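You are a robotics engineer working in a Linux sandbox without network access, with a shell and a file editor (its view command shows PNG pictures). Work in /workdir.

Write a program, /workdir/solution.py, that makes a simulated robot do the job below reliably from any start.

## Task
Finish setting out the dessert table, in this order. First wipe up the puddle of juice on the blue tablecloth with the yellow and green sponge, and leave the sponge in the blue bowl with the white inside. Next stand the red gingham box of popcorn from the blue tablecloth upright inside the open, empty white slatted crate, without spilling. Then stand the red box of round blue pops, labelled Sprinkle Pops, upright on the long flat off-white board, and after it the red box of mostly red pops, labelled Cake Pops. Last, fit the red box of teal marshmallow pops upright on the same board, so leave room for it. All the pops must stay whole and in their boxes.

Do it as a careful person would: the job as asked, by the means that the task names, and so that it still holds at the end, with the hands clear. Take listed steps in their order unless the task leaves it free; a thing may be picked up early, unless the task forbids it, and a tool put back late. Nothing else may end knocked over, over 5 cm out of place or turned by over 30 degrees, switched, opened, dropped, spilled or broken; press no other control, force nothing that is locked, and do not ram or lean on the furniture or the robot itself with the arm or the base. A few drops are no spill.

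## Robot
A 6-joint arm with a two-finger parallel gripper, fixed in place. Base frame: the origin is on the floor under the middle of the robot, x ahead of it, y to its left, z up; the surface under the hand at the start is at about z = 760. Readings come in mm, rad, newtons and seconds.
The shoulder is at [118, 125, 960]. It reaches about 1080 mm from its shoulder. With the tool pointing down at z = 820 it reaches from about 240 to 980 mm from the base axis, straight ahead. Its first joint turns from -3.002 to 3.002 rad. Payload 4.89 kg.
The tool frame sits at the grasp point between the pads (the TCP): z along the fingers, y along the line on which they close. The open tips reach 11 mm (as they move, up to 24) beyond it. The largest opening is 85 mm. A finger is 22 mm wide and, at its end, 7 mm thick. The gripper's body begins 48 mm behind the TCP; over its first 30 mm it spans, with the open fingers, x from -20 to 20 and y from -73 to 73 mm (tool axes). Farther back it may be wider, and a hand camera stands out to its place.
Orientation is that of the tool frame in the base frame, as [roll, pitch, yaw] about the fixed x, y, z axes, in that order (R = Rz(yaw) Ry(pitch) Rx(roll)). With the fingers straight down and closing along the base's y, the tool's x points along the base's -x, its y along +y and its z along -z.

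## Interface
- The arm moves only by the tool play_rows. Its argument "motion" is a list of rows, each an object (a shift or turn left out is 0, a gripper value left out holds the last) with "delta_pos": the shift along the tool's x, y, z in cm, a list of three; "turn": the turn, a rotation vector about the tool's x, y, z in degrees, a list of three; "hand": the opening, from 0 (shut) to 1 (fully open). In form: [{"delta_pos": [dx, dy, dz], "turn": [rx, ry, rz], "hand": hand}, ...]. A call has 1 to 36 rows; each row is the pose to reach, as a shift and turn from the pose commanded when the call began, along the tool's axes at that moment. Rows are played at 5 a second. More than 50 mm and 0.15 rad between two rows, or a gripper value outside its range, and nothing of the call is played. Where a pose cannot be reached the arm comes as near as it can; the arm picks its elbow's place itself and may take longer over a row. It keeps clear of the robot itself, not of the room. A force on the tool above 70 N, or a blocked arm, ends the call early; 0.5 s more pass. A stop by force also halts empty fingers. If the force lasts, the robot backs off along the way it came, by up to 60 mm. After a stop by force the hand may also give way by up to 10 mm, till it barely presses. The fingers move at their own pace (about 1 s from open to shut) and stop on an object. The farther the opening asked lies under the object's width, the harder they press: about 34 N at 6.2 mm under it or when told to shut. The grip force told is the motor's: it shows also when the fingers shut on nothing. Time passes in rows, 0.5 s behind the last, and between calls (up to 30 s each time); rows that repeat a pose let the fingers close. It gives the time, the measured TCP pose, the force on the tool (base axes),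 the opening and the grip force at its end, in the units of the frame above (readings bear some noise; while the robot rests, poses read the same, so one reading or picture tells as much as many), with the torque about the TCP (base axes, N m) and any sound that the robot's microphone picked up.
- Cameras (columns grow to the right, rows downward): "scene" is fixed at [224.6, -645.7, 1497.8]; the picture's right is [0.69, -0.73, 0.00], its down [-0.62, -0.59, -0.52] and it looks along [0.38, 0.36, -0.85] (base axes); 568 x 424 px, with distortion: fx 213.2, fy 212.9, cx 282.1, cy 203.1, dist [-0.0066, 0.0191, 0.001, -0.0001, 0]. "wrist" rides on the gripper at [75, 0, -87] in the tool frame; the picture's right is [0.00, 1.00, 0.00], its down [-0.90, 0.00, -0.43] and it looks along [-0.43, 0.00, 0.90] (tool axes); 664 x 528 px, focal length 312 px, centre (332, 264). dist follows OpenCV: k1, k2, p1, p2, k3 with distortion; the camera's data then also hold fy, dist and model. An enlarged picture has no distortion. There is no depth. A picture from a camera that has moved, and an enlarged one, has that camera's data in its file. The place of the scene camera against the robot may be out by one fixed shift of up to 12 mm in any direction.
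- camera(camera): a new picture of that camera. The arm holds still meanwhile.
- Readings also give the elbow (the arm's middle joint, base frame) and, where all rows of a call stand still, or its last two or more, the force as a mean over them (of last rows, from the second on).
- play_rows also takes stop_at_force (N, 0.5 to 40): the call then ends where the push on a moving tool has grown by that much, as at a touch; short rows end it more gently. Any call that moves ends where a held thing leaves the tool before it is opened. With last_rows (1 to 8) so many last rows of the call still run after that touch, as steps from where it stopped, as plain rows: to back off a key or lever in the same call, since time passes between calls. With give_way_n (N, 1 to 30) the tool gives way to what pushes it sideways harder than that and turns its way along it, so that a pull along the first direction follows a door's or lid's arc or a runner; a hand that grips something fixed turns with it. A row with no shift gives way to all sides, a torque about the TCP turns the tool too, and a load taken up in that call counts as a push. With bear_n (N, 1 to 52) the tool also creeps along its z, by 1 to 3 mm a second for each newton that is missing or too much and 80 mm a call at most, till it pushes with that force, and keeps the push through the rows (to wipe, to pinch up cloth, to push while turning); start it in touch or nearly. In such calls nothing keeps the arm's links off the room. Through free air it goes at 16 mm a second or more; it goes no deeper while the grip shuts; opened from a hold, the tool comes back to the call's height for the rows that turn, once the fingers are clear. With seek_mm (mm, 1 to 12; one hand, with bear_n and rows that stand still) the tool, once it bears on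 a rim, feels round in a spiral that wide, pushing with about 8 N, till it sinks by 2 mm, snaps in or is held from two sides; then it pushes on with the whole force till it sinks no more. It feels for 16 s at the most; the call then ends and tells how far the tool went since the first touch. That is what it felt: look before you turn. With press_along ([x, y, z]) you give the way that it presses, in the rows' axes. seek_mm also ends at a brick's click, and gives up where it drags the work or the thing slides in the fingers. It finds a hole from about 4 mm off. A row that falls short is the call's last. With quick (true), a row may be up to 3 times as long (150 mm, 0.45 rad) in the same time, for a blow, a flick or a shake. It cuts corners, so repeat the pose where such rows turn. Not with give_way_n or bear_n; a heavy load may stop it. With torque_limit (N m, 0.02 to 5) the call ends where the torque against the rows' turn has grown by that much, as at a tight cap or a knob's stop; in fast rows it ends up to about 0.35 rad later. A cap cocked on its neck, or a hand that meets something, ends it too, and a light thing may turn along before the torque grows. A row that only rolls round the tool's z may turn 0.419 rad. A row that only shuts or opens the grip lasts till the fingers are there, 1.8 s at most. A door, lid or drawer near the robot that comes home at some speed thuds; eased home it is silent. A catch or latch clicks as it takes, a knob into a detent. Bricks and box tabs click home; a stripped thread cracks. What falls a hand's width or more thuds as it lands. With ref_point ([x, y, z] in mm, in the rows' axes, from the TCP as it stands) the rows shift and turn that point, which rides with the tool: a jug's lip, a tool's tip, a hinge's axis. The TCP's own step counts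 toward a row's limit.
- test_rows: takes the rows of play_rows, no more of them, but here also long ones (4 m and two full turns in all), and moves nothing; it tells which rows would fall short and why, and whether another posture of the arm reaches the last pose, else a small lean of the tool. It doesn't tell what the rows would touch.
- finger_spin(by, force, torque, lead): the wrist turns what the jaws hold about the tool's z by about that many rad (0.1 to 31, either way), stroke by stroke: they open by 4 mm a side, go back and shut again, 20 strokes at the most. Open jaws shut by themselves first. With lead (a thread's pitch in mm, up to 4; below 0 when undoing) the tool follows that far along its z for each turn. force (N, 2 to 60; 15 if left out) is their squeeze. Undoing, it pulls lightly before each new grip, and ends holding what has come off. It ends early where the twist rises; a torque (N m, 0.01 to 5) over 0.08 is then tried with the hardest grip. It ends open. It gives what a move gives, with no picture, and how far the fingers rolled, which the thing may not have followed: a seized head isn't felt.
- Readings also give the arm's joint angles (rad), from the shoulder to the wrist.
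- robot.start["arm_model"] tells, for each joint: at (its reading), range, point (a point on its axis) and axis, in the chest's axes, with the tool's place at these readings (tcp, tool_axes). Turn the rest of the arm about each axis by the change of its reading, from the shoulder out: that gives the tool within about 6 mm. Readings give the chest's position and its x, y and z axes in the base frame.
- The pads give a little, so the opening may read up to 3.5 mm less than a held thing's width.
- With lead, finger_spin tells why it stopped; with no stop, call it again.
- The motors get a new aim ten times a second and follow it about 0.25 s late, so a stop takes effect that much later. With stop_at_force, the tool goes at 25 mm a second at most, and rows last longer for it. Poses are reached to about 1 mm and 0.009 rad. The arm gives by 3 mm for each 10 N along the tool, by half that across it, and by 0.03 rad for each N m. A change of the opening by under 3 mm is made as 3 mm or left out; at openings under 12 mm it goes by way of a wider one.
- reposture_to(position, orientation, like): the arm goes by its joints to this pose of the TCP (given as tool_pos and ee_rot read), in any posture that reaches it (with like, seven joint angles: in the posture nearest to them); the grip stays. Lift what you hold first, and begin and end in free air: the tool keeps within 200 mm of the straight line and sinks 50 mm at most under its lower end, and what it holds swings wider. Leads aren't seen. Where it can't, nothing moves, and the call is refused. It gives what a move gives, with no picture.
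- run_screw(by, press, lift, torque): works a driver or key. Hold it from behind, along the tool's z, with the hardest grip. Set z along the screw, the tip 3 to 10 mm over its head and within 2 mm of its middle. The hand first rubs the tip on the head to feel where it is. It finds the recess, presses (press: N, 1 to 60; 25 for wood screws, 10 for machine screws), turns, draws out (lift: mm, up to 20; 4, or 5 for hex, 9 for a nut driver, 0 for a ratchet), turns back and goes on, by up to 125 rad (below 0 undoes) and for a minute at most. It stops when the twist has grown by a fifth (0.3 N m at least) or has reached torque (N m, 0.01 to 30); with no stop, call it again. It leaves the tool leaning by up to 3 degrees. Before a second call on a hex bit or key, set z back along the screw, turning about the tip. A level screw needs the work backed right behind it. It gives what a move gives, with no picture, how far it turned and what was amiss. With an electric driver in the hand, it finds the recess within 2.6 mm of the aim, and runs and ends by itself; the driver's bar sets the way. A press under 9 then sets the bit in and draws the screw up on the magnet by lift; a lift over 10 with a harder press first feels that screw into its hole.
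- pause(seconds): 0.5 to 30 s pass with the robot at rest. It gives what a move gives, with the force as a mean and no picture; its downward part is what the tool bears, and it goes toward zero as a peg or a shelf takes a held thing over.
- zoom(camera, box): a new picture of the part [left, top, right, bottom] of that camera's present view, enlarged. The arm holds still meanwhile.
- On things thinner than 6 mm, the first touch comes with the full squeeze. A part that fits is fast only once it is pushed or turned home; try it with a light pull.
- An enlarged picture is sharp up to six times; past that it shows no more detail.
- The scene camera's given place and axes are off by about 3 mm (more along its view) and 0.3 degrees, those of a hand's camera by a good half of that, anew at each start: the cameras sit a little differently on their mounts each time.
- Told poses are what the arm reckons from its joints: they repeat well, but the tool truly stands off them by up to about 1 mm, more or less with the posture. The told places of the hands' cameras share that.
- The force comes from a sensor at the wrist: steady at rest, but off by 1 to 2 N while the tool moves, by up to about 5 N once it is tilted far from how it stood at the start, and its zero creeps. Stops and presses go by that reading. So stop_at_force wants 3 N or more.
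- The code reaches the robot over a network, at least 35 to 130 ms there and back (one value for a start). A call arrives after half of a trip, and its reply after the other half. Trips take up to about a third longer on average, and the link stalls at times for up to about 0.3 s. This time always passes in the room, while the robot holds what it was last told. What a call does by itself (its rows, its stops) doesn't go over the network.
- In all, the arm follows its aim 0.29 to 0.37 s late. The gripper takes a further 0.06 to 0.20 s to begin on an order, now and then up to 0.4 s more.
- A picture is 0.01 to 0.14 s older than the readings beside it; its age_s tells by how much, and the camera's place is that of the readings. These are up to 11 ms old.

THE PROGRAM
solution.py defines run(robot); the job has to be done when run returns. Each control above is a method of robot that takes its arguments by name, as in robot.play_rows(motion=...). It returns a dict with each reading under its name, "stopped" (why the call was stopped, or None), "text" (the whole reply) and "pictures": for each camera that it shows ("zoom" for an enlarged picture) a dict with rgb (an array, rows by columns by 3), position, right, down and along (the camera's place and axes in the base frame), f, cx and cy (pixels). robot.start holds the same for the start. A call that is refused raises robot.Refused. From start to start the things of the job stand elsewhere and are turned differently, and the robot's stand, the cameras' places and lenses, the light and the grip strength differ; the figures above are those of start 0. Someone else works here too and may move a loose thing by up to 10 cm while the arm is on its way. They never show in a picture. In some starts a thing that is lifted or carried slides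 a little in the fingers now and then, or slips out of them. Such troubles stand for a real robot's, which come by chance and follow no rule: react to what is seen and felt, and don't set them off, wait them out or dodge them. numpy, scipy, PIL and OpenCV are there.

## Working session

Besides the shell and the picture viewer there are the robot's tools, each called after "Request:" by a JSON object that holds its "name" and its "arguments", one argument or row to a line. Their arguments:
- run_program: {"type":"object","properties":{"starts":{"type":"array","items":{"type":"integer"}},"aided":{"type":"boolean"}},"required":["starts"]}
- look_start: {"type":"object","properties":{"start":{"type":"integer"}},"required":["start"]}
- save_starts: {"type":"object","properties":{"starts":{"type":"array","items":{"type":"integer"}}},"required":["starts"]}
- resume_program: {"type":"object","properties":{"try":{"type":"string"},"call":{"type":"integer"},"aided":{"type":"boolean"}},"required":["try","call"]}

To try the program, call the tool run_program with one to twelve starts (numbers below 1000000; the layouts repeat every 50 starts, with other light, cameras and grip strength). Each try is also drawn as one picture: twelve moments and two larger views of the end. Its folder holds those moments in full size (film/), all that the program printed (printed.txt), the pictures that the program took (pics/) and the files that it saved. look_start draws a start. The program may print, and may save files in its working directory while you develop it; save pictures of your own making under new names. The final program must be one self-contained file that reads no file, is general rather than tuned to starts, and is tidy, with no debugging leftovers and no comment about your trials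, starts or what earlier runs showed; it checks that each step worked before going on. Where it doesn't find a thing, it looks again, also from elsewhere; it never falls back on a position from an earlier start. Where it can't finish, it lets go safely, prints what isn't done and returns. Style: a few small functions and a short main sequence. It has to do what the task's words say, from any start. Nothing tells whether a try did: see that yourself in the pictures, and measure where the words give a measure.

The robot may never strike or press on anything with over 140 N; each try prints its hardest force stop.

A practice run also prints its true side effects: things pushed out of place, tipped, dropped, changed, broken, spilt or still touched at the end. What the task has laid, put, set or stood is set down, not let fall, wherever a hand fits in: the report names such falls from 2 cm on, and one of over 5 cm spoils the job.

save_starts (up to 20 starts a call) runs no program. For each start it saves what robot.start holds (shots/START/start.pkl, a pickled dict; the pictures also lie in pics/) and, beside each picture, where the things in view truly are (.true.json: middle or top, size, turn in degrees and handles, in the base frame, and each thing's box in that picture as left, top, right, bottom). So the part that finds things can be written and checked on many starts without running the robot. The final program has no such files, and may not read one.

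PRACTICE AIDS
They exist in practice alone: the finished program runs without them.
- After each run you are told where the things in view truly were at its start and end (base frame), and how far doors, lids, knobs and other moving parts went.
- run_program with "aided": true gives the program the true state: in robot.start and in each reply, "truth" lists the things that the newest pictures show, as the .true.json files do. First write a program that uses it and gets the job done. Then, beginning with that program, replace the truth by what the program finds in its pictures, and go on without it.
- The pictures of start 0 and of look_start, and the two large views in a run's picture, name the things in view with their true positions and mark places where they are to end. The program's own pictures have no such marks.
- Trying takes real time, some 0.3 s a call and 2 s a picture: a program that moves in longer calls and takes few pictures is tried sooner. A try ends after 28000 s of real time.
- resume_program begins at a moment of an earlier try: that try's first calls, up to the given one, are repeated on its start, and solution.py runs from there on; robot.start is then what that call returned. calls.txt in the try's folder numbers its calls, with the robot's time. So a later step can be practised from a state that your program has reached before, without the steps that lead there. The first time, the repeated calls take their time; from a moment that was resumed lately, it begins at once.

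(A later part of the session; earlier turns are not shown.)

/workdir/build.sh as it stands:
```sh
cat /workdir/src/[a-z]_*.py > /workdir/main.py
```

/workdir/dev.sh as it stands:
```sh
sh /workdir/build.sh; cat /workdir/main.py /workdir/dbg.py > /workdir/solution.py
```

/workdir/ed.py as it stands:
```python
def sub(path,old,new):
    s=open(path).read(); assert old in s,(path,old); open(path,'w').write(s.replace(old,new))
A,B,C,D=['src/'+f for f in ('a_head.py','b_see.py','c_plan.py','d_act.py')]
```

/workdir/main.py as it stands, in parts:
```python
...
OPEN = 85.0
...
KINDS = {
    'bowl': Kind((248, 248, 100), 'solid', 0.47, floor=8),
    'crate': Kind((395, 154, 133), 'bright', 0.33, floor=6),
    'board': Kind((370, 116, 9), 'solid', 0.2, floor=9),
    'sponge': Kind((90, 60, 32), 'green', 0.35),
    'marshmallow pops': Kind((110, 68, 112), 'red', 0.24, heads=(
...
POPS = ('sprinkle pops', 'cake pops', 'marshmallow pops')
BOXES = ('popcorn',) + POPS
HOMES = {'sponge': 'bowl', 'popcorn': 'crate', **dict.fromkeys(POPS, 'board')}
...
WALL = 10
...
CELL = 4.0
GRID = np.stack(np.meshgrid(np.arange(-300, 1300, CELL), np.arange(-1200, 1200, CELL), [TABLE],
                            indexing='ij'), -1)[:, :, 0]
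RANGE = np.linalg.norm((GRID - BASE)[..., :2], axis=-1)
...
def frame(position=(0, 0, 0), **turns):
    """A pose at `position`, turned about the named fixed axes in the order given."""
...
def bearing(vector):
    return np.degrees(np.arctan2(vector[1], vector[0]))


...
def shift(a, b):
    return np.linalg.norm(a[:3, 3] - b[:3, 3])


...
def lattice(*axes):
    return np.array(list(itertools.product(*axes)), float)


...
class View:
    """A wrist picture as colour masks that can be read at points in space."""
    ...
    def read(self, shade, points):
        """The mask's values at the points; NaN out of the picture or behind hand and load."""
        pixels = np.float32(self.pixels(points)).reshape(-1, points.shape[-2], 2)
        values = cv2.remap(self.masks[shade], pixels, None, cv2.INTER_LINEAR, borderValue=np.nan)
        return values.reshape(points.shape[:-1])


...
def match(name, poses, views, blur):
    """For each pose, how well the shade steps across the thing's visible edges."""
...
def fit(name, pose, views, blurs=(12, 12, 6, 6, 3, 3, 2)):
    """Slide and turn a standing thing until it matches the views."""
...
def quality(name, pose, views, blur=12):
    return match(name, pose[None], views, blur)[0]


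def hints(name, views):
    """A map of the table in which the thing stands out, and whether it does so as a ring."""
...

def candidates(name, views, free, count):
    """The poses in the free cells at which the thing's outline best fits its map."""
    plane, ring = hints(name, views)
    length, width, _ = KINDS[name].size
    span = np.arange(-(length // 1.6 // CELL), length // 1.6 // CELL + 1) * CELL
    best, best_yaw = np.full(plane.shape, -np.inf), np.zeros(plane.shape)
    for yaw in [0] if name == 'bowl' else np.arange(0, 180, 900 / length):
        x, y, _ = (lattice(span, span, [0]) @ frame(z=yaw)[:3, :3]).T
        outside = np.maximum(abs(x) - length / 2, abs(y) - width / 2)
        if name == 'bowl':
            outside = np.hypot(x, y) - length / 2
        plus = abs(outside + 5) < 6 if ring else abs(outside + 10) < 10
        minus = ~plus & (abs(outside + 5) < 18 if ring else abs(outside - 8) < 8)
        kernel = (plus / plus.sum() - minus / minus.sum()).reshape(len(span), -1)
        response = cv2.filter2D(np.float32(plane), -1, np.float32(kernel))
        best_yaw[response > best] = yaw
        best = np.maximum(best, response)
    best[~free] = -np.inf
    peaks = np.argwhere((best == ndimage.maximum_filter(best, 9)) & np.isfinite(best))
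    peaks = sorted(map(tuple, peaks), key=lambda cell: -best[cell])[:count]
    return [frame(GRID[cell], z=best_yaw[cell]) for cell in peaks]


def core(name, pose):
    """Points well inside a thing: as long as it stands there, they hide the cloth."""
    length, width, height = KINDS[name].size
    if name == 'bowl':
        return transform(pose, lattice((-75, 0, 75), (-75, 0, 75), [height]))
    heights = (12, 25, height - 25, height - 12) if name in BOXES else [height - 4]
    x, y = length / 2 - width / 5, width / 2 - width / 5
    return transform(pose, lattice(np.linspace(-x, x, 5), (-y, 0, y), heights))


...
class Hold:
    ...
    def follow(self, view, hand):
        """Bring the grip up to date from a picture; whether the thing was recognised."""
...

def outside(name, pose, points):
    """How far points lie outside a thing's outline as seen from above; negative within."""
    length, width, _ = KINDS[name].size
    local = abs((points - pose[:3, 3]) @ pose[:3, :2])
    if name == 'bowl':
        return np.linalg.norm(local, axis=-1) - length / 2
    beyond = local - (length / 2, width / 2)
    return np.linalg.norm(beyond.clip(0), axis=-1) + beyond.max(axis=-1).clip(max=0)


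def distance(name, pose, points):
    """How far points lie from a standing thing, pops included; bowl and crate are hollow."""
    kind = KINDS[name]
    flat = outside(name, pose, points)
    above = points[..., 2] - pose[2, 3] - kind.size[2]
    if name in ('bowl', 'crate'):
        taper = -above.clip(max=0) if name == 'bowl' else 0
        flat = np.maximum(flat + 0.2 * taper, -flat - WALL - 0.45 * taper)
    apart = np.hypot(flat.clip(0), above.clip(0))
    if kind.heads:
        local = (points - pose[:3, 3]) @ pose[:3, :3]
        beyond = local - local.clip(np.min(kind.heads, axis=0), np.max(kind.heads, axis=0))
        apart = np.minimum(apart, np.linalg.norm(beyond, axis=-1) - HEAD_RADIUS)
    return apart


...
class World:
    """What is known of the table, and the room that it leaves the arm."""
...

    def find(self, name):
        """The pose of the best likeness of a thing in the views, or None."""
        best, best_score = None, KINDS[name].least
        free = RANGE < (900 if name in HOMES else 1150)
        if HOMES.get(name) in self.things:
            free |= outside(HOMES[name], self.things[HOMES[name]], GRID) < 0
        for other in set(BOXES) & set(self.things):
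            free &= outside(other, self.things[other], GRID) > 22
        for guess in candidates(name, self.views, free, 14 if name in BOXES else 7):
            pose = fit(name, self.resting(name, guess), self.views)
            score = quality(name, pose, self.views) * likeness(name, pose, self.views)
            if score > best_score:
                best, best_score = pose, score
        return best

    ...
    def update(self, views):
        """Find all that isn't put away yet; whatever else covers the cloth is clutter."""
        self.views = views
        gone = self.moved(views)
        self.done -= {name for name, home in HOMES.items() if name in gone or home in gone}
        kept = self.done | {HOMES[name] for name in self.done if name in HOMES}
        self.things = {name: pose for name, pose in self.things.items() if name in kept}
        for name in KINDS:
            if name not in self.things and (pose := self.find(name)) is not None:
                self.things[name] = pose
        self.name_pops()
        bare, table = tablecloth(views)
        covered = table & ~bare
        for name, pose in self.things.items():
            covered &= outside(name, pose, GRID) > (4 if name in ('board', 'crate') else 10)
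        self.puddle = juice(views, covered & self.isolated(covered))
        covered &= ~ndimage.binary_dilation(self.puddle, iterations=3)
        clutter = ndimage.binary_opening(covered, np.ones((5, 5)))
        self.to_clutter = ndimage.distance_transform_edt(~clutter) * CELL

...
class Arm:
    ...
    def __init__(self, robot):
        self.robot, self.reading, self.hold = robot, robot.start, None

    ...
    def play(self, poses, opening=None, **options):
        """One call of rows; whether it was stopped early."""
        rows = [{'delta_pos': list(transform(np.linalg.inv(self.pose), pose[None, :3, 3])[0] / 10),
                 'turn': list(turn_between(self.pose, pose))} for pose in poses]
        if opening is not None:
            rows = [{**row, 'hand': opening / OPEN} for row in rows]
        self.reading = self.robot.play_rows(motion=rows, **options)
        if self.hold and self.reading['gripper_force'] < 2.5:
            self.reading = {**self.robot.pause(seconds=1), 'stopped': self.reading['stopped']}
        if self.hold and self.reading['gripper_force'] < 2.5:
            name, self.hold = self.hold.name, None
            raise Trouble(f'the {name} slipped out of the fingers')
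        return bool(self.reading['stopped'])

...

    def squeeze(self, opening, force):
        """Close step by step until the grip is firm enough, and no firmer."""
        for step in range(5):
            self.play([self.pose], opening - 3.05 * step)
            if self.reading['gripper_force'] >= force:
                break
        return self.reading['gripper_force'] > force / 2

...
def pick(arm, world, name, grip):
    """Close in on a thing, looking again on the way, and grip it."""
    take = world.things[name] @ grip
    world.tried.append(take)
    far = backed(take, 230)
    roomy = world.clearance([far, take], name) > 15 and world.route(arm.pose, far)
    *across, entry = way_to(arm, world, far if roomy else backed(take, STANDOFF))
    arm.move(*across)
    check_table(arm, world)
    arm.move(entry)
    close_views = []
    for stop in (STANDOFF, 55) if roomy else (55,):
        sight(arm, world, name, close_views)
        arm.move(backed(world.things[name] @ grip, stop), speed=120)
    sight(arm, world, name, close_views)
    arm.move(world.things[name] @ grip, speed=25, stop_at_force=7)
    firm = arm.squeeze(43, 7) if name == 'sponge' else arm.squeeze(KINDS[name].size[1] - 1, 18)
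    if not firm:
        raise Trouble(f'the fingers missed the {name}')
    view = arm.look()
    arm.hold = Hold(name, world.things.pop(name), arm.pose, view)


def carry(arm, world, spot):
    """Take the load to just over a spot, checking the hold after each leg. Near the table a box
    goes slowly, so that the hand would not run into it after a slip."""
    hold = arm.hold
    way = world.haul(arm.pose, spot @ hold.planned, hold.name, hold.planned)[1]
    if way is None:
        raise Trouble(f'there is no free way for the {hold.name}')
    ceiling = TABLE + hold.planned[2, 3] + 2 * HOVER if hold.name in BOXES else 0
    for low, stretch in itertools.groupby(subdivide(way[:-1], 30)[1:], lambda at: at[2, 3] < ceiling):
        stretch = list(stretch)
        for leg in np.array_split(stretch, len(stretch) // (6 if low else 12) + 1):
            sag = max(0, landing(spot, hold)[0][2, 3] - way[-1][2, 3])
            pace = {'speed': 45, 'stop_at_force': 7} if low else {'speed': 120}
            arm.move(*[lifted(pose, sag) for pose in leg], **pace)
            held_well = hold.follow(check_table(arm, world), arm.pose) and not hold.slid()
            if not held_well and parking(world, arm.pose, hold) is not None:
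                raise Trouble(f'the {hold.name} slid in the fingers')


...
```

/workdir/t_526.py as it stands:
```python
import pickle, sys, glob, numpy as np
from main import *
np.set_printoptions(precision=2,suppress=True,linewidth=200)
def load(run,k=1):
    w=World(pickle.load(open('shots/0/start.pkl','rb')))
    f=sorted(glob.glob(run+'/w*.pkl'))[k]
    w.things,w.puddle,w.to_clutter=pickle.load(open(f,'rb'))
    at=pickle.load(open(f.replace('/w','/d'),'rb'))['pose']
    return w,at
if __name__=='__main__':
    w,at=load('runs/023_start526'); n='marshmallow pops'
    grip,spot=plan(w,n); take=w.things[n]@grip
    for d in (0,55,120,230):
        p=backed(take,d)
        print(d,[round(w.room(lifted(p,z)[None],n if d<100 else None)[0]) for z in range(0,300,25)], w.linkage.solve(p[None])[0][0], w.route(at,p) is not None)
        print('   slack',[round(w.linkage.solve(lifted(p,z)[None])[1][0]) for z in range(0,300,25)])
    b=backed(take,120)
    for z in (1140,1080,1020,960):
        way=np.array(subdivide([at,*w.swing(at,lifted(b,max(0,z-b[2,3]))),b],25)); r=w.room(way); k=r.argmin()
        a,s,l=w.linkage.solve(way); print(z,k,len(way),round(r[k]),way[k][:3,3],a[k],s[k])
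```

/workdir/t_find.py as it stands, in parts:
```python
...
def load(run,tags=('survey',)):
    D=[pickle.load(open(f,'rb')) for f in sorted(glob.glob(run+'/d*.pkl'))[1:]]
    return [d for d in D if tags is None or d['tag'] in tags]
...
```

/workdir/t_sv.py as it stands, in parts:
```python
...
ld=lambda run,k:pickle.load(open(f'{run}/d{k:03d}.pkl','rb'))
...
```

Request:
{"name": "run_program", "arguments": {
  "starts": [536,537,538,539,540,541]
}}

```text
start 536: the program ran to its end; ended at 866 s after 408 calls; force stops 0; side effects: none; picture: runs/028_start536/film.png
truly, at the start (base frame, mm): sponge middle [332.0, -240.0, 776.0]; spare bowl top [666.0, 93.0, 768.0], turned -49.0 degrees; gingham popcorn box middle [168.0, -540.0, 842.0], turned -33.0 degrees; right popcorn crate top [541.0, -868.0, 766.0], turned -157.0 degrees; sprinkle pop box middle [580.0, -438.0, 816.0], turned -135.0 degrees; long white board middle [803.0, -553.0, 764.0], turned -135.0 degrees; cake pop box middle [672.0, -276.0, 816.0], turned -135.0 degrees; marshmallow pop box middle [368.0, -438.0, 816.0], turned -135.0 degrees; marshmallow pop middle [356.0, -430.0, 865.0], turned -135.0 degrees; marshmallow pop middle [372.0, -414.0, 864.0], turned -135.0 degrees; marshmallow pop middle [323.0, -463.0, 864.0], turned -134.0 degrees; marshmallow pop middle [369.0, -460.0, 868.0], turned -135.0 degrees; marshmallow pop middle [341.0, -446.0, 859.0], turned -134.0 degrees; marshmallow pop middle [384.0, -444.0, 866.0], turned -135.0 degrees; marshmallow pop middle [352.0, -475.0, 865.0], turned -136.0 degrees; marshmallow pop middle [389.0, -397.0, 859.0], turned -136.0 degrees
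truly, at the end (base frame, mm): sponge middle [660.0, 92.0, 785.0]; spare bowl top [666.0, 93.0, 768.0], turned -49.0 degrees; gingham popcorn box middle [541.0, -860.0, 848.0], turned 114.0 degrees; sprinkle pop box middle [721.0, -639.0, 825.0], turned 133.0 degrees; long white board middle [803.0, -553.0, 764.0], turned -135.0 degrees; cake pop box middle [888.0, -471.0, 825.0], turned 136.0 degrees; marshmallow pop box middle [806.0, -555.0, 825.0], turned 135.0 degrees; blue sprinkle cake pop middle [692.0, -643.0, 882.0], turned 133.0 degrees; blue sprinkle cake pop middle [713.0, -666.0, 883.0], turned 134.0 degrees; blue sprinkle cake pop middle [712.0, -609.0, 873.0], turned 135.0 degrees; blue sprinkle cake pop middle [734.0, -688.0, 884.0], turned 135.0 degrees; chocolate cake pop middle [734.0, -633.0, 869.0], turned 133.0 degrees; marshmallow pop middle [769.0, -540.0, 874.0], turned 137.0 degrees; marshmallow pop middle [784.0, -556.0, 877.0], turned 139.0 degrees; marshmallow pop middle [780.0, -510.0, 873.0], turned 121.0 degrees; marshmallow pop middle [800.0, -571.0, 874.0], turned 142.0 degrees
Looking again: the popcorn slid in the fingers.
Looking again: the sprinkle pops slid in the fingers.
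Looking again: the cake pops slid in the fingers.
Looking again: the cake pops is no longer where it was.
Looking again: the marshmallow pops slid in the fingers.
Looking again: the marshmallow pops slid in the fingers.
The dessert table is set out.

start 537: the program ran to its end; ended at 780 s after 365 calls; force stops 0; side effects: none; picture: runs/028_start537/film.png
truly, at the start (base frame, mm): sponge middle [373.0, -201.0, 776.0]; spare bowl top [767.0, 115.0, 768.0], turned 51.0 degrees; gingham popcorn box middle [158.0, -448.0, 842.0], turned 68.0 degrees; sprinkle pop box middle [686.0, -403.0, 816.0], turned -135.0 degrees; long white board middle [909.0, -518.0, 764.0], turned -135.0 degrees; cake pop box middle [778.0, -240.0, 816.0], turned -135.0 degrees; marshmallow pop box middle [474.0, -403.0, 816.0], turned -135.0 degrees; serving bowl middle [767.0, 115.0, 810.0], turned 51.0 degrees; red cake pop middle [800.0, -198.0, 861.0], turned -136.0 degrees; red cake pop middle [771.0, -227.0, 855.0], turned -135.0 degrees; red cake pop middle [792.0, -250.0, 864.0], turned -135.0 degrees; red cake pop middle [818.0, -224.0, 862.0], turned -134.0 degrees; blue sprinkle cake pop middle [767.0, -274.0, 863.0], turned -136.0 degrees; marshmallow pop middle [495.0, -362.0, 859.0], turned -136.0 degrees; marshmallow pop middle [478.0, -378.0, 864.0], turned -135.0 degrees
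truly, at the end (base frame, mm): sponge middle [759.0, 116.0, 786.0]; gingham popcorn box middle [646.0, -830.0, 848.0], turned 114.0 degrees; sprinkle pop box middle [831.0, -601.0, 825.0], turned 134.0 degrees; long white board middle [909.0, -517.0, 764.0], turned -135.0 degrees; cake pop box middle [995.0, -432.0, 825.0], turned 136.0 degrees; marshmallow pop box middle [914.0, -518.0, 825.0], turned 134.0 degrees; blue sprinkle cake pop middle [802.0, -605.0, 882.0], turned 134.0 degrees; blue sprinkle cake pop middle [822.0, -571.0, 873.0], turned 134.0 degrees; blue sprinkle cake pop middle [824.0, -628.0, 883.0], turned 134.0 degrees; blue sprinkle cake pop middle [845.0, -650.0, 884.0], turned 135.0 degrees; marshmallow pop middle [878.0, -502.0, 874.0], turned 135.0 degrees; chocolate cake pop middle [844.0, -595.0, 869.0], turned 134.0 degrees; marshmallow pop middle [893.0, -519.0, 877.0], turned 137.0 degrees; marshmallow pop middle [890.0, -473.0, 873.0], turned 128.0 degrees; wrapped sailboat biscuit middle [666.0, -645.0, 831.0], turned -168.0 degrees; marshmallow pop middle [909.0, -535.0, 874.0], turned 136.0 degrees
truly, parts that move: right medium pinwheel vanes turns from 0 (shut) to 360 (open) degrees: 0 at the start, 0 to 0 on the way, 0 at the end
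Looking again: the popcorn slid in the fingers.
Looking again: the sprinkle pops slid in the fingers.
Looking again: the cake pops slid in the fingers.
Looking again: the marshmallow pops slid in the fingers.
Looking again: the marshmallow pops slid in the fingers.
The dessert table is set out.

start 538: the program ran to its end; ended at 745 s after 362 calls; force stops 0; side effects: none; picture: runs/028_start538/film.png
truly, at the start (base frame, mm): sponge middle [360.0, -203.0, 776.0]; spare bowl top [618.0, 34.0, 768.0], turned -134.0 degrees; gingham popcorn box middle [115.0, -480.0, 842.0], turned -166.0 degrees; right popcorn crate top [576.0, -833.0, 766.0], turned -157.0 degrees; sprinkle pop box middle [615.0, -403.0, 816.0], turned -135.0 degrees; long white board middle [839.0, -518.0, 764.0], turned -135.0 degrees; cake pop box middle [707.0, -240.0, 816.0], turned -135.0 degrees; marshmallow pop box middle [403.0, -403.0, 816.0], turned -135.0 degrees; marshmallow pop middle [358.0, -428.0, 864.0], turned -134.0 degrees; marshmallow pop middle [388.0, -440.0, 865.0], turned -136.0 degrees; marshmallow pop middle [376.0, -411.0, 859.0], turned -134.0 degrees; marshmallow pop middle [391.0, -395.0, 865.0], turned -135.0 degrees; marshmallow pop middle [404.0, -425.0, 868.0], turned -135.0 degrees; marshmallow pop middle [407.0, -378.0, 864.0], turned -135.0 degrees; marshmallow pop middle [420.0, -408.0, 866.0], turned -135.0 degrees; marshmallow pop middle [436.0, -392.0, 862.0], turned -134.0 degrees
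truly, at the end (base frame, mm): sponge middle [613.0, 30.0, 785.0]; spare bowl top [618.0, 34.0, 768.0], turned -134.0 degrees; gingham popcorn box middle [575.0, -826.0, 848.0], turned -66.0 degrees; sprinkle pop box middle [757.0, -605.0, 825.0], turned 134.0 degrees; long white board middle [839.0, -518.0, 764.0], turned -135.0 degrees; cake pop box middle [924.0, -439.0, 825.0], turned 132.0 degrees; marshmallow pop box middle [840.0, -520.0, 825.0], turned 136.0 degrees; blue sprinkle cake pop middle [728.0, -608.0, 882.0], turned 133.0 degrees; blue sprinkle cake pop middle [750.0, -631.0, 883.0], turned 134.0 degrees; blue sprinkle cake pop middle [748.0, -575.0, 873.0], turned 134.0 degrees; blue sprinkle cake pop middle [771.0, -654.0, 884.0], turned 135.0 degrees; chocolate cake pop middle [771.0, -599.0, 869.0], turned 133.0 degrees; marshmallow pop middle [803.0, -505.0, 874.0], turned 134.0 degrees; marshmallow pop middle [819.0, -521.0, 877.0], turned 137.0 degrees; marshmallow pop middle [815.0, -476.0, 873.0], turned 136.0 degrees; marshmallow pop middle [835.0, -537.0, 874.0], turned 136.0 degrees
Looking again: the popcorn slid in the fingers.
Looking again: the cake pops slid in the fingers.
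Looking again: the marshmallow pops slid in the fingers.
Looking again: the marshmallow pops slid in the fingers.
Looking again: there is no room to move the marshmallow pops.
The dessert table is set out.

start 539: the program ran to its end; ended at 794 s after 377 calls; force stops 0; side effects: none; picture: runs/028_start539/film.png
truly, at the start (base frame, mm): sponge middle [262.0, -472.0, 776.0]; spare bowl top [689.0, 115.0, 768.0], turned -129.0 degrees; gingham popcorn box middle [91.0, -552.0, 842.0], turned 152.0 degrees; sprinkle pop box middle [615.0, -403.0, 816.0], turned -135.0 degrees; long white board middle [839.0, -517.0, 764.0], turned -135.0 degrees; cake pop box middle [707.0, -240.0, 816.0], turned -135.0 degrees; marshmallow pop box middle [403.0, -403.0, 816.0], turned -135.0 degrees; red cake pop middle [730.0, -197.0, 861.0], turned -136.0 degrees; serving bowl middle [689.0, 115.0, 810.0], turned -129.0 degrees; red cake pop middle [700.0, -227.0, 855.0], turned -135.0 degrees; red cake pop middle [747.0, -224.0, 862.0], turned -134.0 degrees; red cake pop middle [722.0, -249.0, 864.0], turned -135.0 degrees; blue sprinkle cake pop middle [697.0, -274.0, 863.0], turned -136.0 degrees
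truly, at the end (base frame, mm): sponge middle [692.0, 113.0, 784.0]; gingham popcorn box middle [577.0, -832.0, 848.0], turned -66.0 degrees; sprinkle pop box middle [759.0, -603.0, 825.0], turned 134.0 degrees; long white board middle [839.0, -517.0, 764.0], turned -135.0 degrees; cake pop box middle [926.0, -437.0, 825.0], turned 134.0 degrees; marshmallow pop box middle [842.0, -519.0, 825.0], turned 136.0 degrees; blue sprinkle cake pop middle [731.0, -607.0, 882.0], turned 134.0 degrees; blue sprinkle cake pop middle [753.0, -630.0, 883.0], turned 135.0 degrees; blue sprinkle cake pop middle [750.0, -573.0, 873.0], turned 139.0 degrees; blue sprinkle cake pop middle [774.0, -651.0, 884.0], turned 136.0 degrees; chocolate cake pop middle [773.0, -597.0, 869.0], turned 134.0 degrees; marshmallow pop middle [805.0, -504.0, 874.0], turned 137.0 degrees; marshmallow pop middle [821.0, -520.0, 877.0], turned 138.0 degrees; marshmallow pop middle [817.0, -475.0, 873.0], turned 137.0 degrees; marshmallow pop middle [837.0, -535.0, 874.0], turned 137.0 degrees; wrapped sailboat biscuit middle [595.0, -645.0, 831.0], turned -168.0 degrees
truly, parts that move: right medium pinwheel vanes turns from 0 (shut) to 360 (open) degrees: 0 at the start, 0 to 0 on the way, 0 at the end
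Looking again: the popcorn slid in the fingers.
Looking again: the sprinkle pops slid in the fingers.
Looking again: the cake pops slid in the fingers.
Looking again: the marshmallow pops slid in the fingers.
Looking again: the marshmallow pops slid in the fingers.
The dessert table is set out.

start 540: the program ran to its end; ended at 725 s after 336 calls; force stops 0; side effects: none; picture: runs/028_start540/film.png
truly, at the start (base frame, mm): sponge middle [380.0, -144.0, 776.0]; spare bowl top [725.0, 166.0, 768.0], turned -136.0 degrees; gingham popcorn box middle [108.0, -478.0, 842.0], turned -6.0 degrees; sprinkle pop box middle [651.0, -368.0, 816.0], turned -135.0 degrees; long white board middle [874.0, -482.0, 764.0], turned -135.0 degrees; cake pop box middle [743.0, -205.0, 816.0], turned -135.0 degrees; marshmallow pop box middle [438.0, -368.0, 816.0], turned -135.0 degrees; marshmallow pop middle [460.0, -327.0, 859.0], turned -136.0 degrees; marshmallow pop middle [443.0, -343.0, 864.0], turned -135.0 degrees; marshmallow pop middle [471.0, -356.0, 862.0], turned -134.0 degrees; marshmallow pop middle [426.0, -359.0, 865.0], turned -135.0 degrees; marshmallow pop middle [455.0, -373.0, 866.0], turned -135.0 degrees; marshmallow pop middle [439.0, -389.0, 868.0], turned -135.0 degrees; marshmallow pop middle [411.0, -375.0, 859.0], turned -134.0 degrees; chocolate cake pop middle [644.0, -354.0, 860.0], turned -135.0 degrees; blue sprinkle cake pop middle [621.0, -377.0, 864.0], turned -134.0 degrees
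truly, at the end (base frame, mm): sponge middle [725.0, 161.0, 784.0]; gingham popcorn box middle [613.0, -795.0, 848.0], turned 114.0 degrees; sprinkle pop box middle [794.0, -567.0, 825.0], turned 136.0 degrees; long white board middle [874.0, -482.0, 764.0], turned -135.0 degrees; cake pop box middle [960.0, -401.0, 825.0], turned 134.0 degrees; marshmallow pop box middle [876.0, -484.0, 825.0], turned 135.0 degrees; blue sprinkle cake pop middle [765.0, -571.0, 882.0], turned 135.0 degrees; blue sprinkle cake pop middle [788.0, -594.0, 883.0], turned 136.0 degrees; blue sprinkle cake pop middle [784.0, -537.0, 873.0], turned 137.0 degrees; blue sprinkle cake pop middle [809.0, -615.0, 884.0], turned 137.0 degrees; chocolate cake pop middle [807.0, -560.0, 869.0], turned 135.0 degrees; marshmallow pop middle [839.0, -469.0, 874.0], turned 136.0 degrees; marshmallow pop middle [854.0, -485.0, 877.0], turned 140.0 degrees; marshmallow pop middle [871.0, -501.0, 874.0], turned 140.0 degrees; marshmallow pop middle [851.0, -440.0, 873.0], turned 135.0 degrees; wrapped sailboat biscuit middle [631.0, -609.0, 831.0], turned -168.0 degrees
truly, parts that move: right large pinwheel vanes turns from 0 (shut) to 360 (open) degrees: -0 at the start, -0 to -0 on the way, -0 at the end; right medium pinwheel vanes turns from 0 (shut) to 360 (open) degrees: 0 at the start, 0 to 0 on the way, 0 at the end
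Looking again: the popcorn slid in the fingers.
Looking again: the sprinkle pops slid in the fingers.
Looking again: the marshmallow pops slid in the fingers.
Looking again: the marshmallow pops slid in the fingers.
The dessert table is set out.

start 541: the program ran to its end; ended at 979 s after 449 calls; force stops 0; side effects: none; picture: runs/028_start541/film.png
truly, at the start (base frame, mm): sponge middle [299.0, -221.0, 776.0]; spare bowl top [651.0, 28.0, 768.0], turned -135.0 degrees; gingham popcorn box middle [137.0, -452.0, 842.0], turned 180.0 degrees; right popcorn crate top [541.0, -868.0, 766.0], turned -157.0 degrees; sprinkle pop box middle [580.0, -438.0, 816.0], turned -135.0 degrees; long white board middle [803.0, -553.0, 764.0], turned -135.0 degrees; cake pop box middle [672.0, -276.0, 816.0], turned -135.0 degrees; marshmallow pop box middle [368.0, -438.0, 816.0], turned -135.0 degrees; marshmallow pop middle [323.0, -463.0, 864.0], turned -134.0 degrees; marshmallow pop middle [353.0, -475.0, 865.0], turned -136.0 degrees; marshmallow pop middle [369.0, -460.0, 868.0], turned -135.0 degrees; marshmallow pop middle [341.0, -446.0, 859.0], turned -134.0 degrees; marshmallow pop middle [356.0, -430.0, 865.0], turned -135.0 degrees; marshmallow pop middle [385.0, -444.0, 866.0], turned -135.0 degrees; marshmallow pop middle [372.0, -414.0, 864.0], turned -135.0 degrees; marshmallow pop middle [401.0, -427.0, 862.0], turned -134.0 degrees
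truly, at the end (base frame, mm): sponge middle [649.0, 27.0, 784.0]; spare bowl top [651.0, 28.0, 768.0], turned -135.0 degrees; gingham popcorn box middle [540.0, -864.0, 848.0], turned -67.0 degrees; sprinkle pop box middle [721.0, -634.0, 825.0], turned 135.0 degrees; long white board middle [803.0, -553.0, 764.0], turned -135.0 degrees; cake pop box middle [886.0, -467.0, 825.0], turned 134.0 degrees; marshmallow pop box middle [803.0, -551.0, 825.0], turned 134.0 degrees; blue sprinkle cake pop middle [692.0, -638.0, 882.0], turned 134.0 degrees; blue sprinkle cake pop middle [714.0, -661.0, 883.0], turned 135.0 degrees; blue sprinkle cake pop middle [711.0, -604.0, 873.0], turned 137.0 degrees; blue sprinkle cake pop middle [735.0, -683.0, 884.0], turned 136.0 degrees; chocolate cake pop middle [734.0, -628.0, 869.0], turned 134.0 degrees; marshmallow pop middle [767.0, -535.0, 874.0], turned 134.0 degrees; marshmallow pop middle [782.0, -552.0, 877.0], turned 136.0 degrees; marshmallow pop middle [798.0, -568.0, 874.0], turned 135.0 degrees; marshmallow pop middle [779.0, -506.0, 873.0], turned 136.0 degrees
Looking again: the popcorn slid in the fingers.
Looking again: the arm did not get through (stopped in row 1: the held thing left the tool; the commanded pose is now the measured one).
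Looking again: the arm did not get through (stopped in row 1: the held thing left the tool; the commanded pose is now the measured one).
While letting go: the popcorn slipped out of the fingers.
Looking again: the sprinkle pops slid in the fingers.
Looking again: the cake pops slid in the fingers.
Looking again: the marshmallow pops slid in the fingers.
Looking again: the marshmallow pops slid in the fingers.
The dessert table is set out.
```

```bash
cd /workdir && cat disp0.txt; f(){ grep -v "^moved $\|^  look" $1 | cut -c1-$2; }; echo 536; f runs/028_start536/log.txt 300 | grep -B9 -A6 "no longer" | cut -c1-330 | head -30; echo 538; f runs/028_start538/log.txt 330 | grep -B3 -A5 "no room"; echo 541;  f runs/028_start541/log.txt 170 | grep -B8 -A14 "left the tool" | head -80
```

```text
2 41 spri [41 78]  FAIL spri
4 36 mars [-74  64]  FAIL popc FAIL mars
8 35 cake [ 38 -45]  cake high
9 21 mars [ 11 -40]  FAIL spri cake tight 0 mars tight 5
17 37 spri [-83   7]  spri tight 1
19 29 mars [ 17 -53]  FAIL spri FAIL cake
27 0 spri [17 43]  FAIL spri
28 33 cake [  5 -85]  cake tight 3
536
   play 14 None {'stop_at_force': 4.5} [ 611.6 -245.3  857.9] F [ 2.4 -0.5  1.7] w 69.2 22.9 stopped in row 9: the force on the tool changed by as much as was aske
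follow 1 x-0.0 z-0.0 tilt 0.7 like 0.96
   play 1 85.0 {} [ 611.6 -245.3  857.9] F [ 2.7 -0.5  1.2] w 85.2 0.0 
withdraw done t=492
set_down done t=492
moved cra 0.04/38
juice 0
update bowl(662 91 760 0.0)0.60 spon(663 93 768 -29.6)0.56 crat(543 -861 760 23.3)0.57 popc(543 -861 766 -66.7)0.07 boar(803 -552 760 45.2)0.33 spri(719 -638 769 -46.3)0.47 cake(623 -228 760 -90.3)0.30 mars(366 -436 760 45.1)0.60 puddle 0
plan cake pops lean 50 x -34 spot (887 -469 769 -44.8) access 6 48
TROUBLE in sight the cake pops is no longer where it was
TROUBLE in pick the cake pops is no longer where it was
   play 1 85.0 {} [ 623.5 -102.   933.9] F [-0.9  1.4  1.6] w 85.2 0.0 
withdraw done t=544
moved cak 0.15/327
juice 0
update bowl(662 91 760 0.0)0.62 spon(663 93 768 -29.6)0.65 crat(543 -861 760 23.3)0.50 popc(543 -861 766 -66.7)0.10 boar(803 -552 760 45.2)0.31 spri(719 -638 769 -46.3)0.52 mars(365 -437 760 44.0)0.43 cake(644 -245 760 -0.7)0.60 puddle 0
plan cake pops lean 60 x -34 spot (887 -469 769 -44.8) access 44 42
538
set_down done t=606
juice 0
update bowl(615 31 760 0.0)0.67 spon(615 28 768 30.8)0.80 crat(576 -829 760 23.6)0.56 boar(839 -519 760 44.9)0.24 popc(576 -829 766 113.6)0.07 spri(757 -605 769 -46.5)0.55 cake(924 -437 769 -46.1)0.45 mars(660 -294 760 -100.3)0.30 puddle 0
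TROUBLE in plan there is no room to move the marshmallow pops
   play 1 85.0 {} [ 384.5 -664.4 1200.4] F [0.1 1.  0.2] w 85.3 0.0 
withdraw done t=644
moved mar 0.17/297
juice 0
update bowl(615 31 760 0.0)0.64 spon(615 28 768 30.8)0.74 crat(576 -829 760 23.6)0.48 boar(839 -519 760 44.9)0.23 popc(576 -829 766 113.6)0.09 spri(757 -605 769 -46.5)0.46 cake(924 -437 769 -46.1)0.53 mars(677 -315 760 -9.1)0.61 puddle 0
541
update bowl(649 26 760 0.0)0.74 spon(649 26 768 -31.7)0.82 crat(543 -863 760 23.8)0.70 boar(803 -550 760 45.1)0.48 popc(138 -452 760 2.5)0.45 cake(670 -279 760 44.3)0.60 
plan popcorn lean 25 x 31 spot (543 -863 766 113.8) access 16 30
sight popcorn(137 -451 760 1.1) q 0.51
sight popcorn(137 -451 760 1.1) q 0.54
sight popcorn(136 -452 760 1.4) q 0.54
   play 14 None {'stop_at_force': 7} [ 167.7 -450.7  907.1] F [-0.4  0.2 -0.2] w 85.0 0.0 
   play 1 60.0 {} [ 167.4 -450.2  907.3] F [-0.1 -0.3  0.9] w 60.5 21.3 
pick done t=262
   play 5 None {'stop_at_force': 7} [ 167.4 -450.   908.2] F [-0.5  0.  -1.2] w 61.2 2.6 stopped in row 1: the held thing left the tool; the commanded pose is 
TROUBLE in carry the arm did not get through (stopped in row 1: the held thing left the tool; the commanded pose is now the measured one)
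   play 3 None {'stop_at_force': 4.5} [ 167.6 -450.4  915.4] F [-0.2  0.4 -1.4] w 61.2 2.6 
   play 14 None {'stop_at_force': 4.5} [ 167.2 -449.9  905.6] F [-0.5  0.1 -1. ] w 60.8 2.7 stopped in row 10: the force on the tool changed by as much as was ask
follow 1 x0.5 z4.0 tilt 0.4 like 0.98
   play 1 85.0 {} [ 167.3 -449.9  905.6] F [-0.6  0.2 -0.5] w 85.0 0.1 
withdraw done t=279
set_down done t=279
juice 0
update bowl(649 26 760 0.0)0.72 spon(649 26 768 -31.7)0.76 crat(541 -865 760 23.8)0.65 boar(803 -551 760 44.3)0.55 popc(137 -451 760 3.2)0.45 cake(671 -278 760 43.3)0.56 
plan popcorn lean 25 x 31 spot (541 -865 766 113.8) access 18 30
sight popcorn(136 -451 760 2.5) q 0.52
sight popcorn(136 -451 760 2.5) q 0.56
sight popcorn(135 -451 760 2.5) q 0.55
   play 14 None {'stop_at_force': 7} [ 166.3 -449.7  907.3] F [-0.3 -0.1 -0.6] w 85.0 0.1 
   play 1 60.0 {} [ 166.  -449.4  907.7] F [-0.4 -0.1  0.3] w 60.5 20.4 
pick done t=354
   play 13 None {'stop_at_force': 7} [ 166.2 -449.5  909.4] F [-0.5  0.1 -1.2] w 61.2 2.6 stopped in row 1: the held thing left the tool; the commanded pose is 
TROUBLE in carry the arm did not get through (stopped in row 1: the held thing left the tool; the commanded pose is now the measured one)
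TROUBLE in set_down the popcorn slipped out of the fingers
   play 1 85.0 {} [ 166.3 -449.4  915.7] F [-0.3 -0.1 -1. ] w 84.6 0.0 
withdraw done t=363
juice 176
update bowl(649 26 760 0.0)0.71 spon(649 26 768 -31.7)0.76 crat(541 -865 760 23.8)0.68 boar(803 -551 760 44.9)0.53 popc(141 -449 760 4.0)0.44 spri(580 -438 760 46.0)0.55 
plan popcorn lean 25 x 31 spot (541 -865 766 113.8) access 18 30
sight popcorn(140 -449 760 3.2) q 0.52
sight popcorn(140 -449 760 2.5) q 0.56
sight popcorn(139 -449 760 2.5) q 0.55
   play 14 None {'stop_at_force': 7} [ 170.3 -447.1  907.2] F [-0.1 -0.1 -0.3] w 84.6 0.0 
   play 1 60.0 {} [ 170.3 -447.2  907.2] F [ 0.2 -0.2  0.1] w 60.8 2.1 
   play 1 56.95 {} [ 170.4 -447.2  907.4] F [ 0.1 -0.2  0.4] w 60.5 9.1 
   play 1 53.9 {} [ 170.5 -447.4  907.5] F [-0.2 -0.3  2.7] w 60.1 21.5 
pick done t=441
```

```bash
cd /workdir && cat > t_grip.py <<'EOF'
import glob,re
rows=[]
for f in sorted(glob.glob('runs/02[0-38]_*/log.txt')+glob.glob('runs/027_*/log.txt')):
    L=open(f).read().split('\n'); name=None
    for i,l in enumerate(L):
        if l.startswith('plan '): name=l.split()[1][:4]
        if l.startswith('pick done'):
            seq=[]; j=i-2
            while re.match(r'   play 1 [\d.]+ ',L[j]): seq.insert(0,tuple(map(float,re.search(r'play 1 ([\d.]+) .* w ([\d.]+) ([\d.]+)',L[j]).groups()))); j-=1
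            nxt=next((re.search(r' w ([\d.]+) ([\d.]+)',x).groups() for x in L[i:] if x.startswith('   play')),None)
            rows.append((name,f[5:17],seq,tuple(map(float,nxt))))
import collections
for n in ('spon','popc','spri','cake','mars'):
    R=[r for r in rows if r[0]==n]
    print(n,len(R),collections.Counter(len(r[2]) for r in R),'final',[round(x) for x in __import__('numpy').percentile([r[2][-1][2] for r in R],[0,10,50,90,100])],'next',[round(x) for x in __import__('numpy').percentile([r[3][1] for r in R],[0,10,50,90,100])])
    for r in R:
        if r[3][1]<0.8*r[2][-1][2] or (n!='spon' and r[3][1]<17): print('   ',r[1:])
EOF
python t_grip.py
```

```text
spon 46 Counter({1: 45, 2: 1}) final [7, 7, 8, 8, 11] next [6, 6, 7, 7, 8]
    ('022_start401', [(43.0, 44.4, 8.1)], (45.2, 5.8))
    ('022_start412', [(43.0, 45.9, 7.8)], (45.2, 5.7))
    ('023_start521', [(43.0, 46.0, 8.1)], (45.5, 6.2))
    ('023_start525', [(43.0, 42.4, 9.9)], (44.4, 7.1))
    ('023_start526', [(43.0, 37.7, 11.0)], (44.4, 7.3))
popc 53 Counter({3: 34, 4: 15, 2: 2, 1: 2}) final [18, 20, 23, 26, 28] next [3, 18, 23, 26, 27]
    ('021_start349', [(60.0, 60.8, 2.5), (56.95, 60.0, 11.2), (53.9, 59.6, 20.8)], (60.0, 16.2))
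    ('023_start524', [(60.0, 63.5, 15.9), (56.95, 61.6, 20.9)], (60.5, 14.1))
    ('028_start541', [(60.0, 60.5, 21.3)], (61.2, 2.6))
    ('028_start541', [(60.0, 60.5, 20.4)], (61.2, 2.6))
spri 51 Counter({3: 28, 2: 23}) final [18, 20, 22, 25, 30] next [14, 19, 22, 26, 30]
    ('022_start410', [(67.0, 69.7, 10.7), (63.95, 69.2, 19.4)], (68.3, 16.9))
    ('023_start526', [(67.0, 70.8, 15.3), (63.95, 69.6, 23.5)], (68.4, 16.5))
    ('027_start526', [(67.0, 70.1, 13.6), (63.95, 69.6, 25.4)], (68.4, 16.9))
    ('028_start541', [(67.0, 70.6, 10.3), (63.95, 69.4, 21.2)], (69.0, 14.2))
cake 50 Counter({3: 29, 2: 21}) final [18, 19, 22, 27, 32] next [14, 19, 22, 26, 32]
    ('022_start401', [(67.0, 70.4, 10.1), (63.95, 69.5, 21.1)], (68.9, 13.7))
    ('027_start531', [(67.0, 69.9, 8.1), (63.95, 69.2, 18.4)], (68.3, 16.6))
mars 59 Counter({3: 35, 2: 24}) final [18, 19, 23, 26, 32] next [18, 19, 23, 27, 32]
```

```bash
cd /workdir && python - <<'EOF'
from ed import *
sub(D,"self.robot, self.reading, self.hold = robot, robot.start, None","self.robot, self.reading, self.opening, self.hold = robot, robot.start, OPEN, None")
sub(D,'''        if opening is not None:
            rows = [{**row, 'hand': opening / OPEN} for row in rows]
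''','''        if opening is not None:
            self.opening, rows = opening, [{**row, 'hand': opening / OPEN} for row in rows]
''')
sub(D,'''    def squeeze(self, opening, force):
        """Close step by step until the grip is firm enough, and no firmer."""
        for step in range(5):
            self.play([self.pose], opening - 3.05 * step)
''','''    def squeeze(self, force):
        """Close step by step until the grip is firm enough, and no firmer."""
        for _ in range(4):
            self.play([self.pose], self.opening - 3.05)
''')
sub(D,'''    firm = arm.squeeze(43, 7) if name == 'sponge' else arm.squeeze(KINDS[name].size[1] - 1, 18)
    if not firm:
''','''    opening, force = (46, 7) if name == 'sponge' else (KINDS[name].size[1] - 1, 18)
    arm.play([arm.pose], opening)
    if not arm.squeeze(force):
''')
sub(D,'''            held_well = hold.follow(''','''            if hold.name in BOXES and arm.reading['gripper_force'] < 16:
                arm.squeeze(16)
            held_well = hold.follow(''')
EOF
sh build.sh; cat t_sv.py; ls runs/028_start536/w* runs/028_start538/w*
```

```text
from t_all import *
import main,re
ld=lambda run,k:pickle.load(open(f'{run}/d{k:03d}.pkl','rb'))
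def surveys(pat,allsv=False):
    for run in sorted(glob.glob(pat)):
        try: L=open(run+'/log.txt').read().split('\n')
        except: 
            yield run,list(range(1,10)); continue
        if not any(l.startswith('update') for l in L): yield run,list(range(1,10)); continue
        k=0;last=0;n=0
        for l in L:
            if l.startswith('  look'): k=int(l.split()[1])
            if l.startswith('update'):
                yield run,list(range(last+1,k+1)); last=k; n+=1
                if not allsv or n>=3: break
            if l.startswith('plan'): break
def gain(pic,g):
    p=dict(pic); p['rgb']=np.uint8(np.clip(np.float32(pic['rgb'])*g,0,255)); return p
if __name__=='__main__':
  g=float(sys.argv[2]) if len(sys.argv)>2 else 1
  for run,ks in surveys(sys.argv[1],True):
    i=int(run.split('start')[1])%50; T=world_of(i).things
    w=World(pickle.load(open('shots/0/start.pkl','rb'))); t0=time.time()
    V=[View(gain(ld(run,k)['pic'],g)) for k in ks]; w.update(V)
    s=''
    for n,p in w.things.items():
        e=np.linalg.norm((p-T[n])[:2,3]); a=(bearing(p[:3,0])-bearing(T[n][:3,0])+180)%360-180
        if n not in POPS: a=(a+90)%180-90
        s+=' %s %.2f %.0f/%.0f'%(n[:3],quality(n,p,V)*likeness(n,p,V),e,0 if n=='bowl' else a)
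    print(run[5:],ks[0],len(ks),w.missing(),w.puddle.sum()*16,s,'%.0fs'%(time.time()-t0),flush=True)
runs/028_start536/w009.pkl
runs/028_start536/w043.pkl
runs/028_start536/w071.pkl
runs/028_start536/w099.pkl
runs/028_start536/w110.pkl
runs/028_start536/w140.pkl
runs/028_start536/w156.pkl
runs/028_start538/w009.pkl
runs/028_start538/w046.pkl
runs/028_start538/w085.pkl
runs/028_start538/w113.pkl
runs/028_start538/w129.pkl
runs/028_start538/w138.pkl
```

```bash
cd /workdir && cat > t_loc.py <<'EOF'
from t_sv import *
from t_526 import load
def P(p): return '(%.0f %.0f %.0f)'%(*p[:2,3],bearing(p[:3,0]))
for run,k,n,tr in (('runs/028_start536',99,'cake pops',(644,-245,-0.7)),('runs/028_start538',129,'marshmallow pops',(677,-315,-9.1))):
    V=[View(ld(run,j)['pic']) for j in range(k-8,k+1)]
    T=frame((*tr[:2],760),z=tr[2]); T2=fit(n,T,V); print('true',P(T2),quality(n,T2,V))
    free=RANGE<900
    for g in candidates(n,V,free,14):
        if shift(g,T)<120: p=fit(n,g,V); print(P(g),P(p),round(quality(n,p,V),2))
    h=hints(n,V)[0]; c=np.rint((T[:2,3]-GRID[0,0,:2])/CELL).astype(int)
    cv2.imwrite('v/h%d.png'%k,cv2.resize(np.uint8(np.clip(h[c[0]-35:c[0]+35,c[1]-35:c[1]+35]*400,0,255)),None,fx=6,fy=6,interpolation=0))
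cv2.imwrite('v/a.png',np.hstack([cv2.imread('v/h99.png'),cv2.imread('v/h129.png')]))
EOF
python t_loc.py
```

```text
true (644 -246 -1) 0.5990684015287769
(616 -260 90) (623 -265 90) 0.28
(560 -232 90) (560 -241 85) 0.03
(560 -260 90) (558 -256 89) 0.03
(560 -256 90) (558 -256 89) 0.03
(560 -252 90) (558 -256 89) 0.03
(616 -232 90) (623 -228 90) 0.3
(540 -236 172) (569 -224 147) 0.09
true (677 -315 -9) 0.6306713487974991
(648 -324 82) (654 -332 82) 0.25
(652 -296 82) (660 -294 80) 0.3
(596 -284 82) (605 -274 83) 0.05
(592 -312 82) (606 -319 69) 0.04
(672 -380 172) (665 -367 176) 0.04
(572 -300 172) (596 -298 163) 0.07
(696 -384 172) (697 -374 170) 0.08
(680 -252 172) (679 -265 -176) 0.12
(692 -404 82) (708 -410 76) 0.04
```

View /workdir/v/a.png

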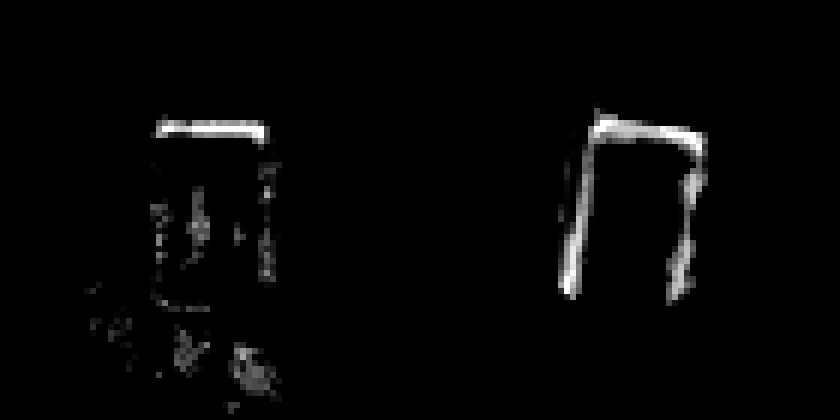

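```bash
cd /workdir && cp main.py main_old.py && python - <<'EOF'
from ed import *
s=open(B).read()
i=s.index('def candidates('); j=s.index('def core(')
s=s[:i]+'''def candidates(name, views, free, count):
    """The poses in the free cells at which the thing's outline best fits its map."""
    plane, ring = hints(name, views)
    length = KINDS[name].size[0]
    span = np.arange(-(length // 1.6 // CELL), length // 1.6 // CELL + 1) * CELL
    yaws = [0] if name == 'bowl' else np.arange(0, 180, 900 / length)
    fits = []
    for yaw in yaws:
        beyond = outside(name, frame(z=yaw), lattice(span, span, [0])) + WALL / 2 * (name == 'crate')
        plus = abs(beyond) < 6 if ring else abs(beyond + 10) < 10
        minus = ~plus & (abs(beyond) < 18 if ring else abs(beyond - 8) < 8)
        kernel = (plus / plus.sum() - minus / minus.sum()).reshape(len(span), -1)
        fits.append(np.where(free, cv2.filter2D(np.float32(plane), -1, np.float32(kernel)), 0))
    fits = np.array(fits)
    peaks = np.argwhere((fits == ndimage.maximum_filter(fits, 9, mode='wrap')) & (fits > 0.01))
    peaks = sorted(map(tuple, peaks), key=lambda peak: -fits[peak])[:count]
    return [frame(GRID[row, column], z=yaws[turn]) for turn, row, column in peaks]


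'''+s[j:]
open(B,'w').write(s)
# move outside() next to the geometry that seeing needs
s=open(C).read()
i=s.index('def outside('); j=s.index('def distance(')
f=s[i:j]; open(C,'w').write(s[:i]+s[j:])
s=open(A).read().rstrip('\n')+'\n\n\n'+f
open(A,'w').write(s)
sub(C,'''    def find(self, name):
        """The pose of the best likeness of a thing in the views, or None."""''','''    def find(self, name, guesses):
        """The pose of the best likeness of a thing anywhere in the views, or None."""''')
sub(C,"for guess in candidates(name, self.views, free, 14 if name in BOXES else 7):","for guess in guesses + candidates(name, self.views, free, 20 if name in BOXES else 7):")
sub(C,'''        self.things = {name: pose for name, pose in self.things.items() if name in kept}
        for name in KINDS:
            if name not in self.things and (pose := self.find(name)) is not None:
''','''        last = {name: [pose] for name, pose in self.things.items()}
        self.things = {name: pose for name, pose in self.things.items() if name in kept}
        for name in KINDS:
            if name not in self.things and (pose := self.find(name, last.get(name, []))) is not None:
''')
EOF
sh build.sh; cat > t_cmp.py <<'EOF'
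from t_sv import *
import main_old
def P(p): return '(%.0f %.0f %.0f)'%(*p[:2,3],bearing(p[:3,0]))
st=pickle.load(open('shots/0/start.pkl','rb'))
files=sorted(glob.glob(sys.argv[1]+'/w*.pkl'))[int(sys.argv[2])::int(sys.argv[3])]
for f in files:
    run=f[:-9]; k=int(f[-7:-4]); old=pickle.load(open(f,'rb'))[0]
    V=[View(ld(run,j)['pic']) for j in range(max(1,k-8),k+1)]
    w=World(st); t0=time.time()
    for n in HOMES:
        if old.get(n) is not None and old[n][2,3]>762: w.things[n]=old[n]; w.done.add(n); w.things[HOMES[n]]=old[HOMES[n]]
    w.update(V); s=''
    for n in KINDS:
        a,b=old.get(n),w.things.get(n)
        if a is None or b is None: s+=' %s missing %s %s'%(n,a is None,b is None); continue
        if shift(a,b)>7 or (n!='bowl' and abs((bearing(a[:3,0])-bearing(b[:3,0])+(180 if n in POPS else 90))%(360 if n in POPS else 180)-(180 if n in POPS else 90))>7): s+=' %s %s %.2f -> %s %.2f'%(n[:4],P(a),quality(n,a,V),P(b),quality(n,b,V))
    print(f[5:],'%.0fs'%(time.time()-t0),s,flush=True)
EOF
pkill -f t_disp; cat disp0.txt | tail -n +9; (OMP_NUM_THREADS=1 timeout 560 python t_cmp.py 'runs/028*' 0 2 > c0.txt 2>&1 & OMP_NUM_THREADS=1 timeout 560 python t_cmp.py 'runs/028*' 1 2 > c1.txt 2>&1; wait); cat c0.txt c1.txt | wc -l;  cat c0.txt c1.txt | awk 'NF>2'; head -3 c0.txt
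```

```text
34 3 mars [ -1 -54]  FAIL spri FAIL cake FAIL mars
38
028_start536/w099.pkl 10s  cake (623 -228 -90) 0.30 -> (643 -245 -0) 0.60
028_start538/w129.pkl 6s  mars (660 -294 -100) 0.30 -> (677 -315 -10) 0.63
028_start536/w009.pkl 29s 
028_start536/w071.pkl 19s 
028_start536/w110.pkl 11s 
```

```bash
cd /workdir && sh dev.sh && (OMP_NUM_THREADS=1 nohup python t_cmp.py 'runs/02[0-37]*' 0 1 > c0.txt 2>&1 &)
```

```text
(no output)
```

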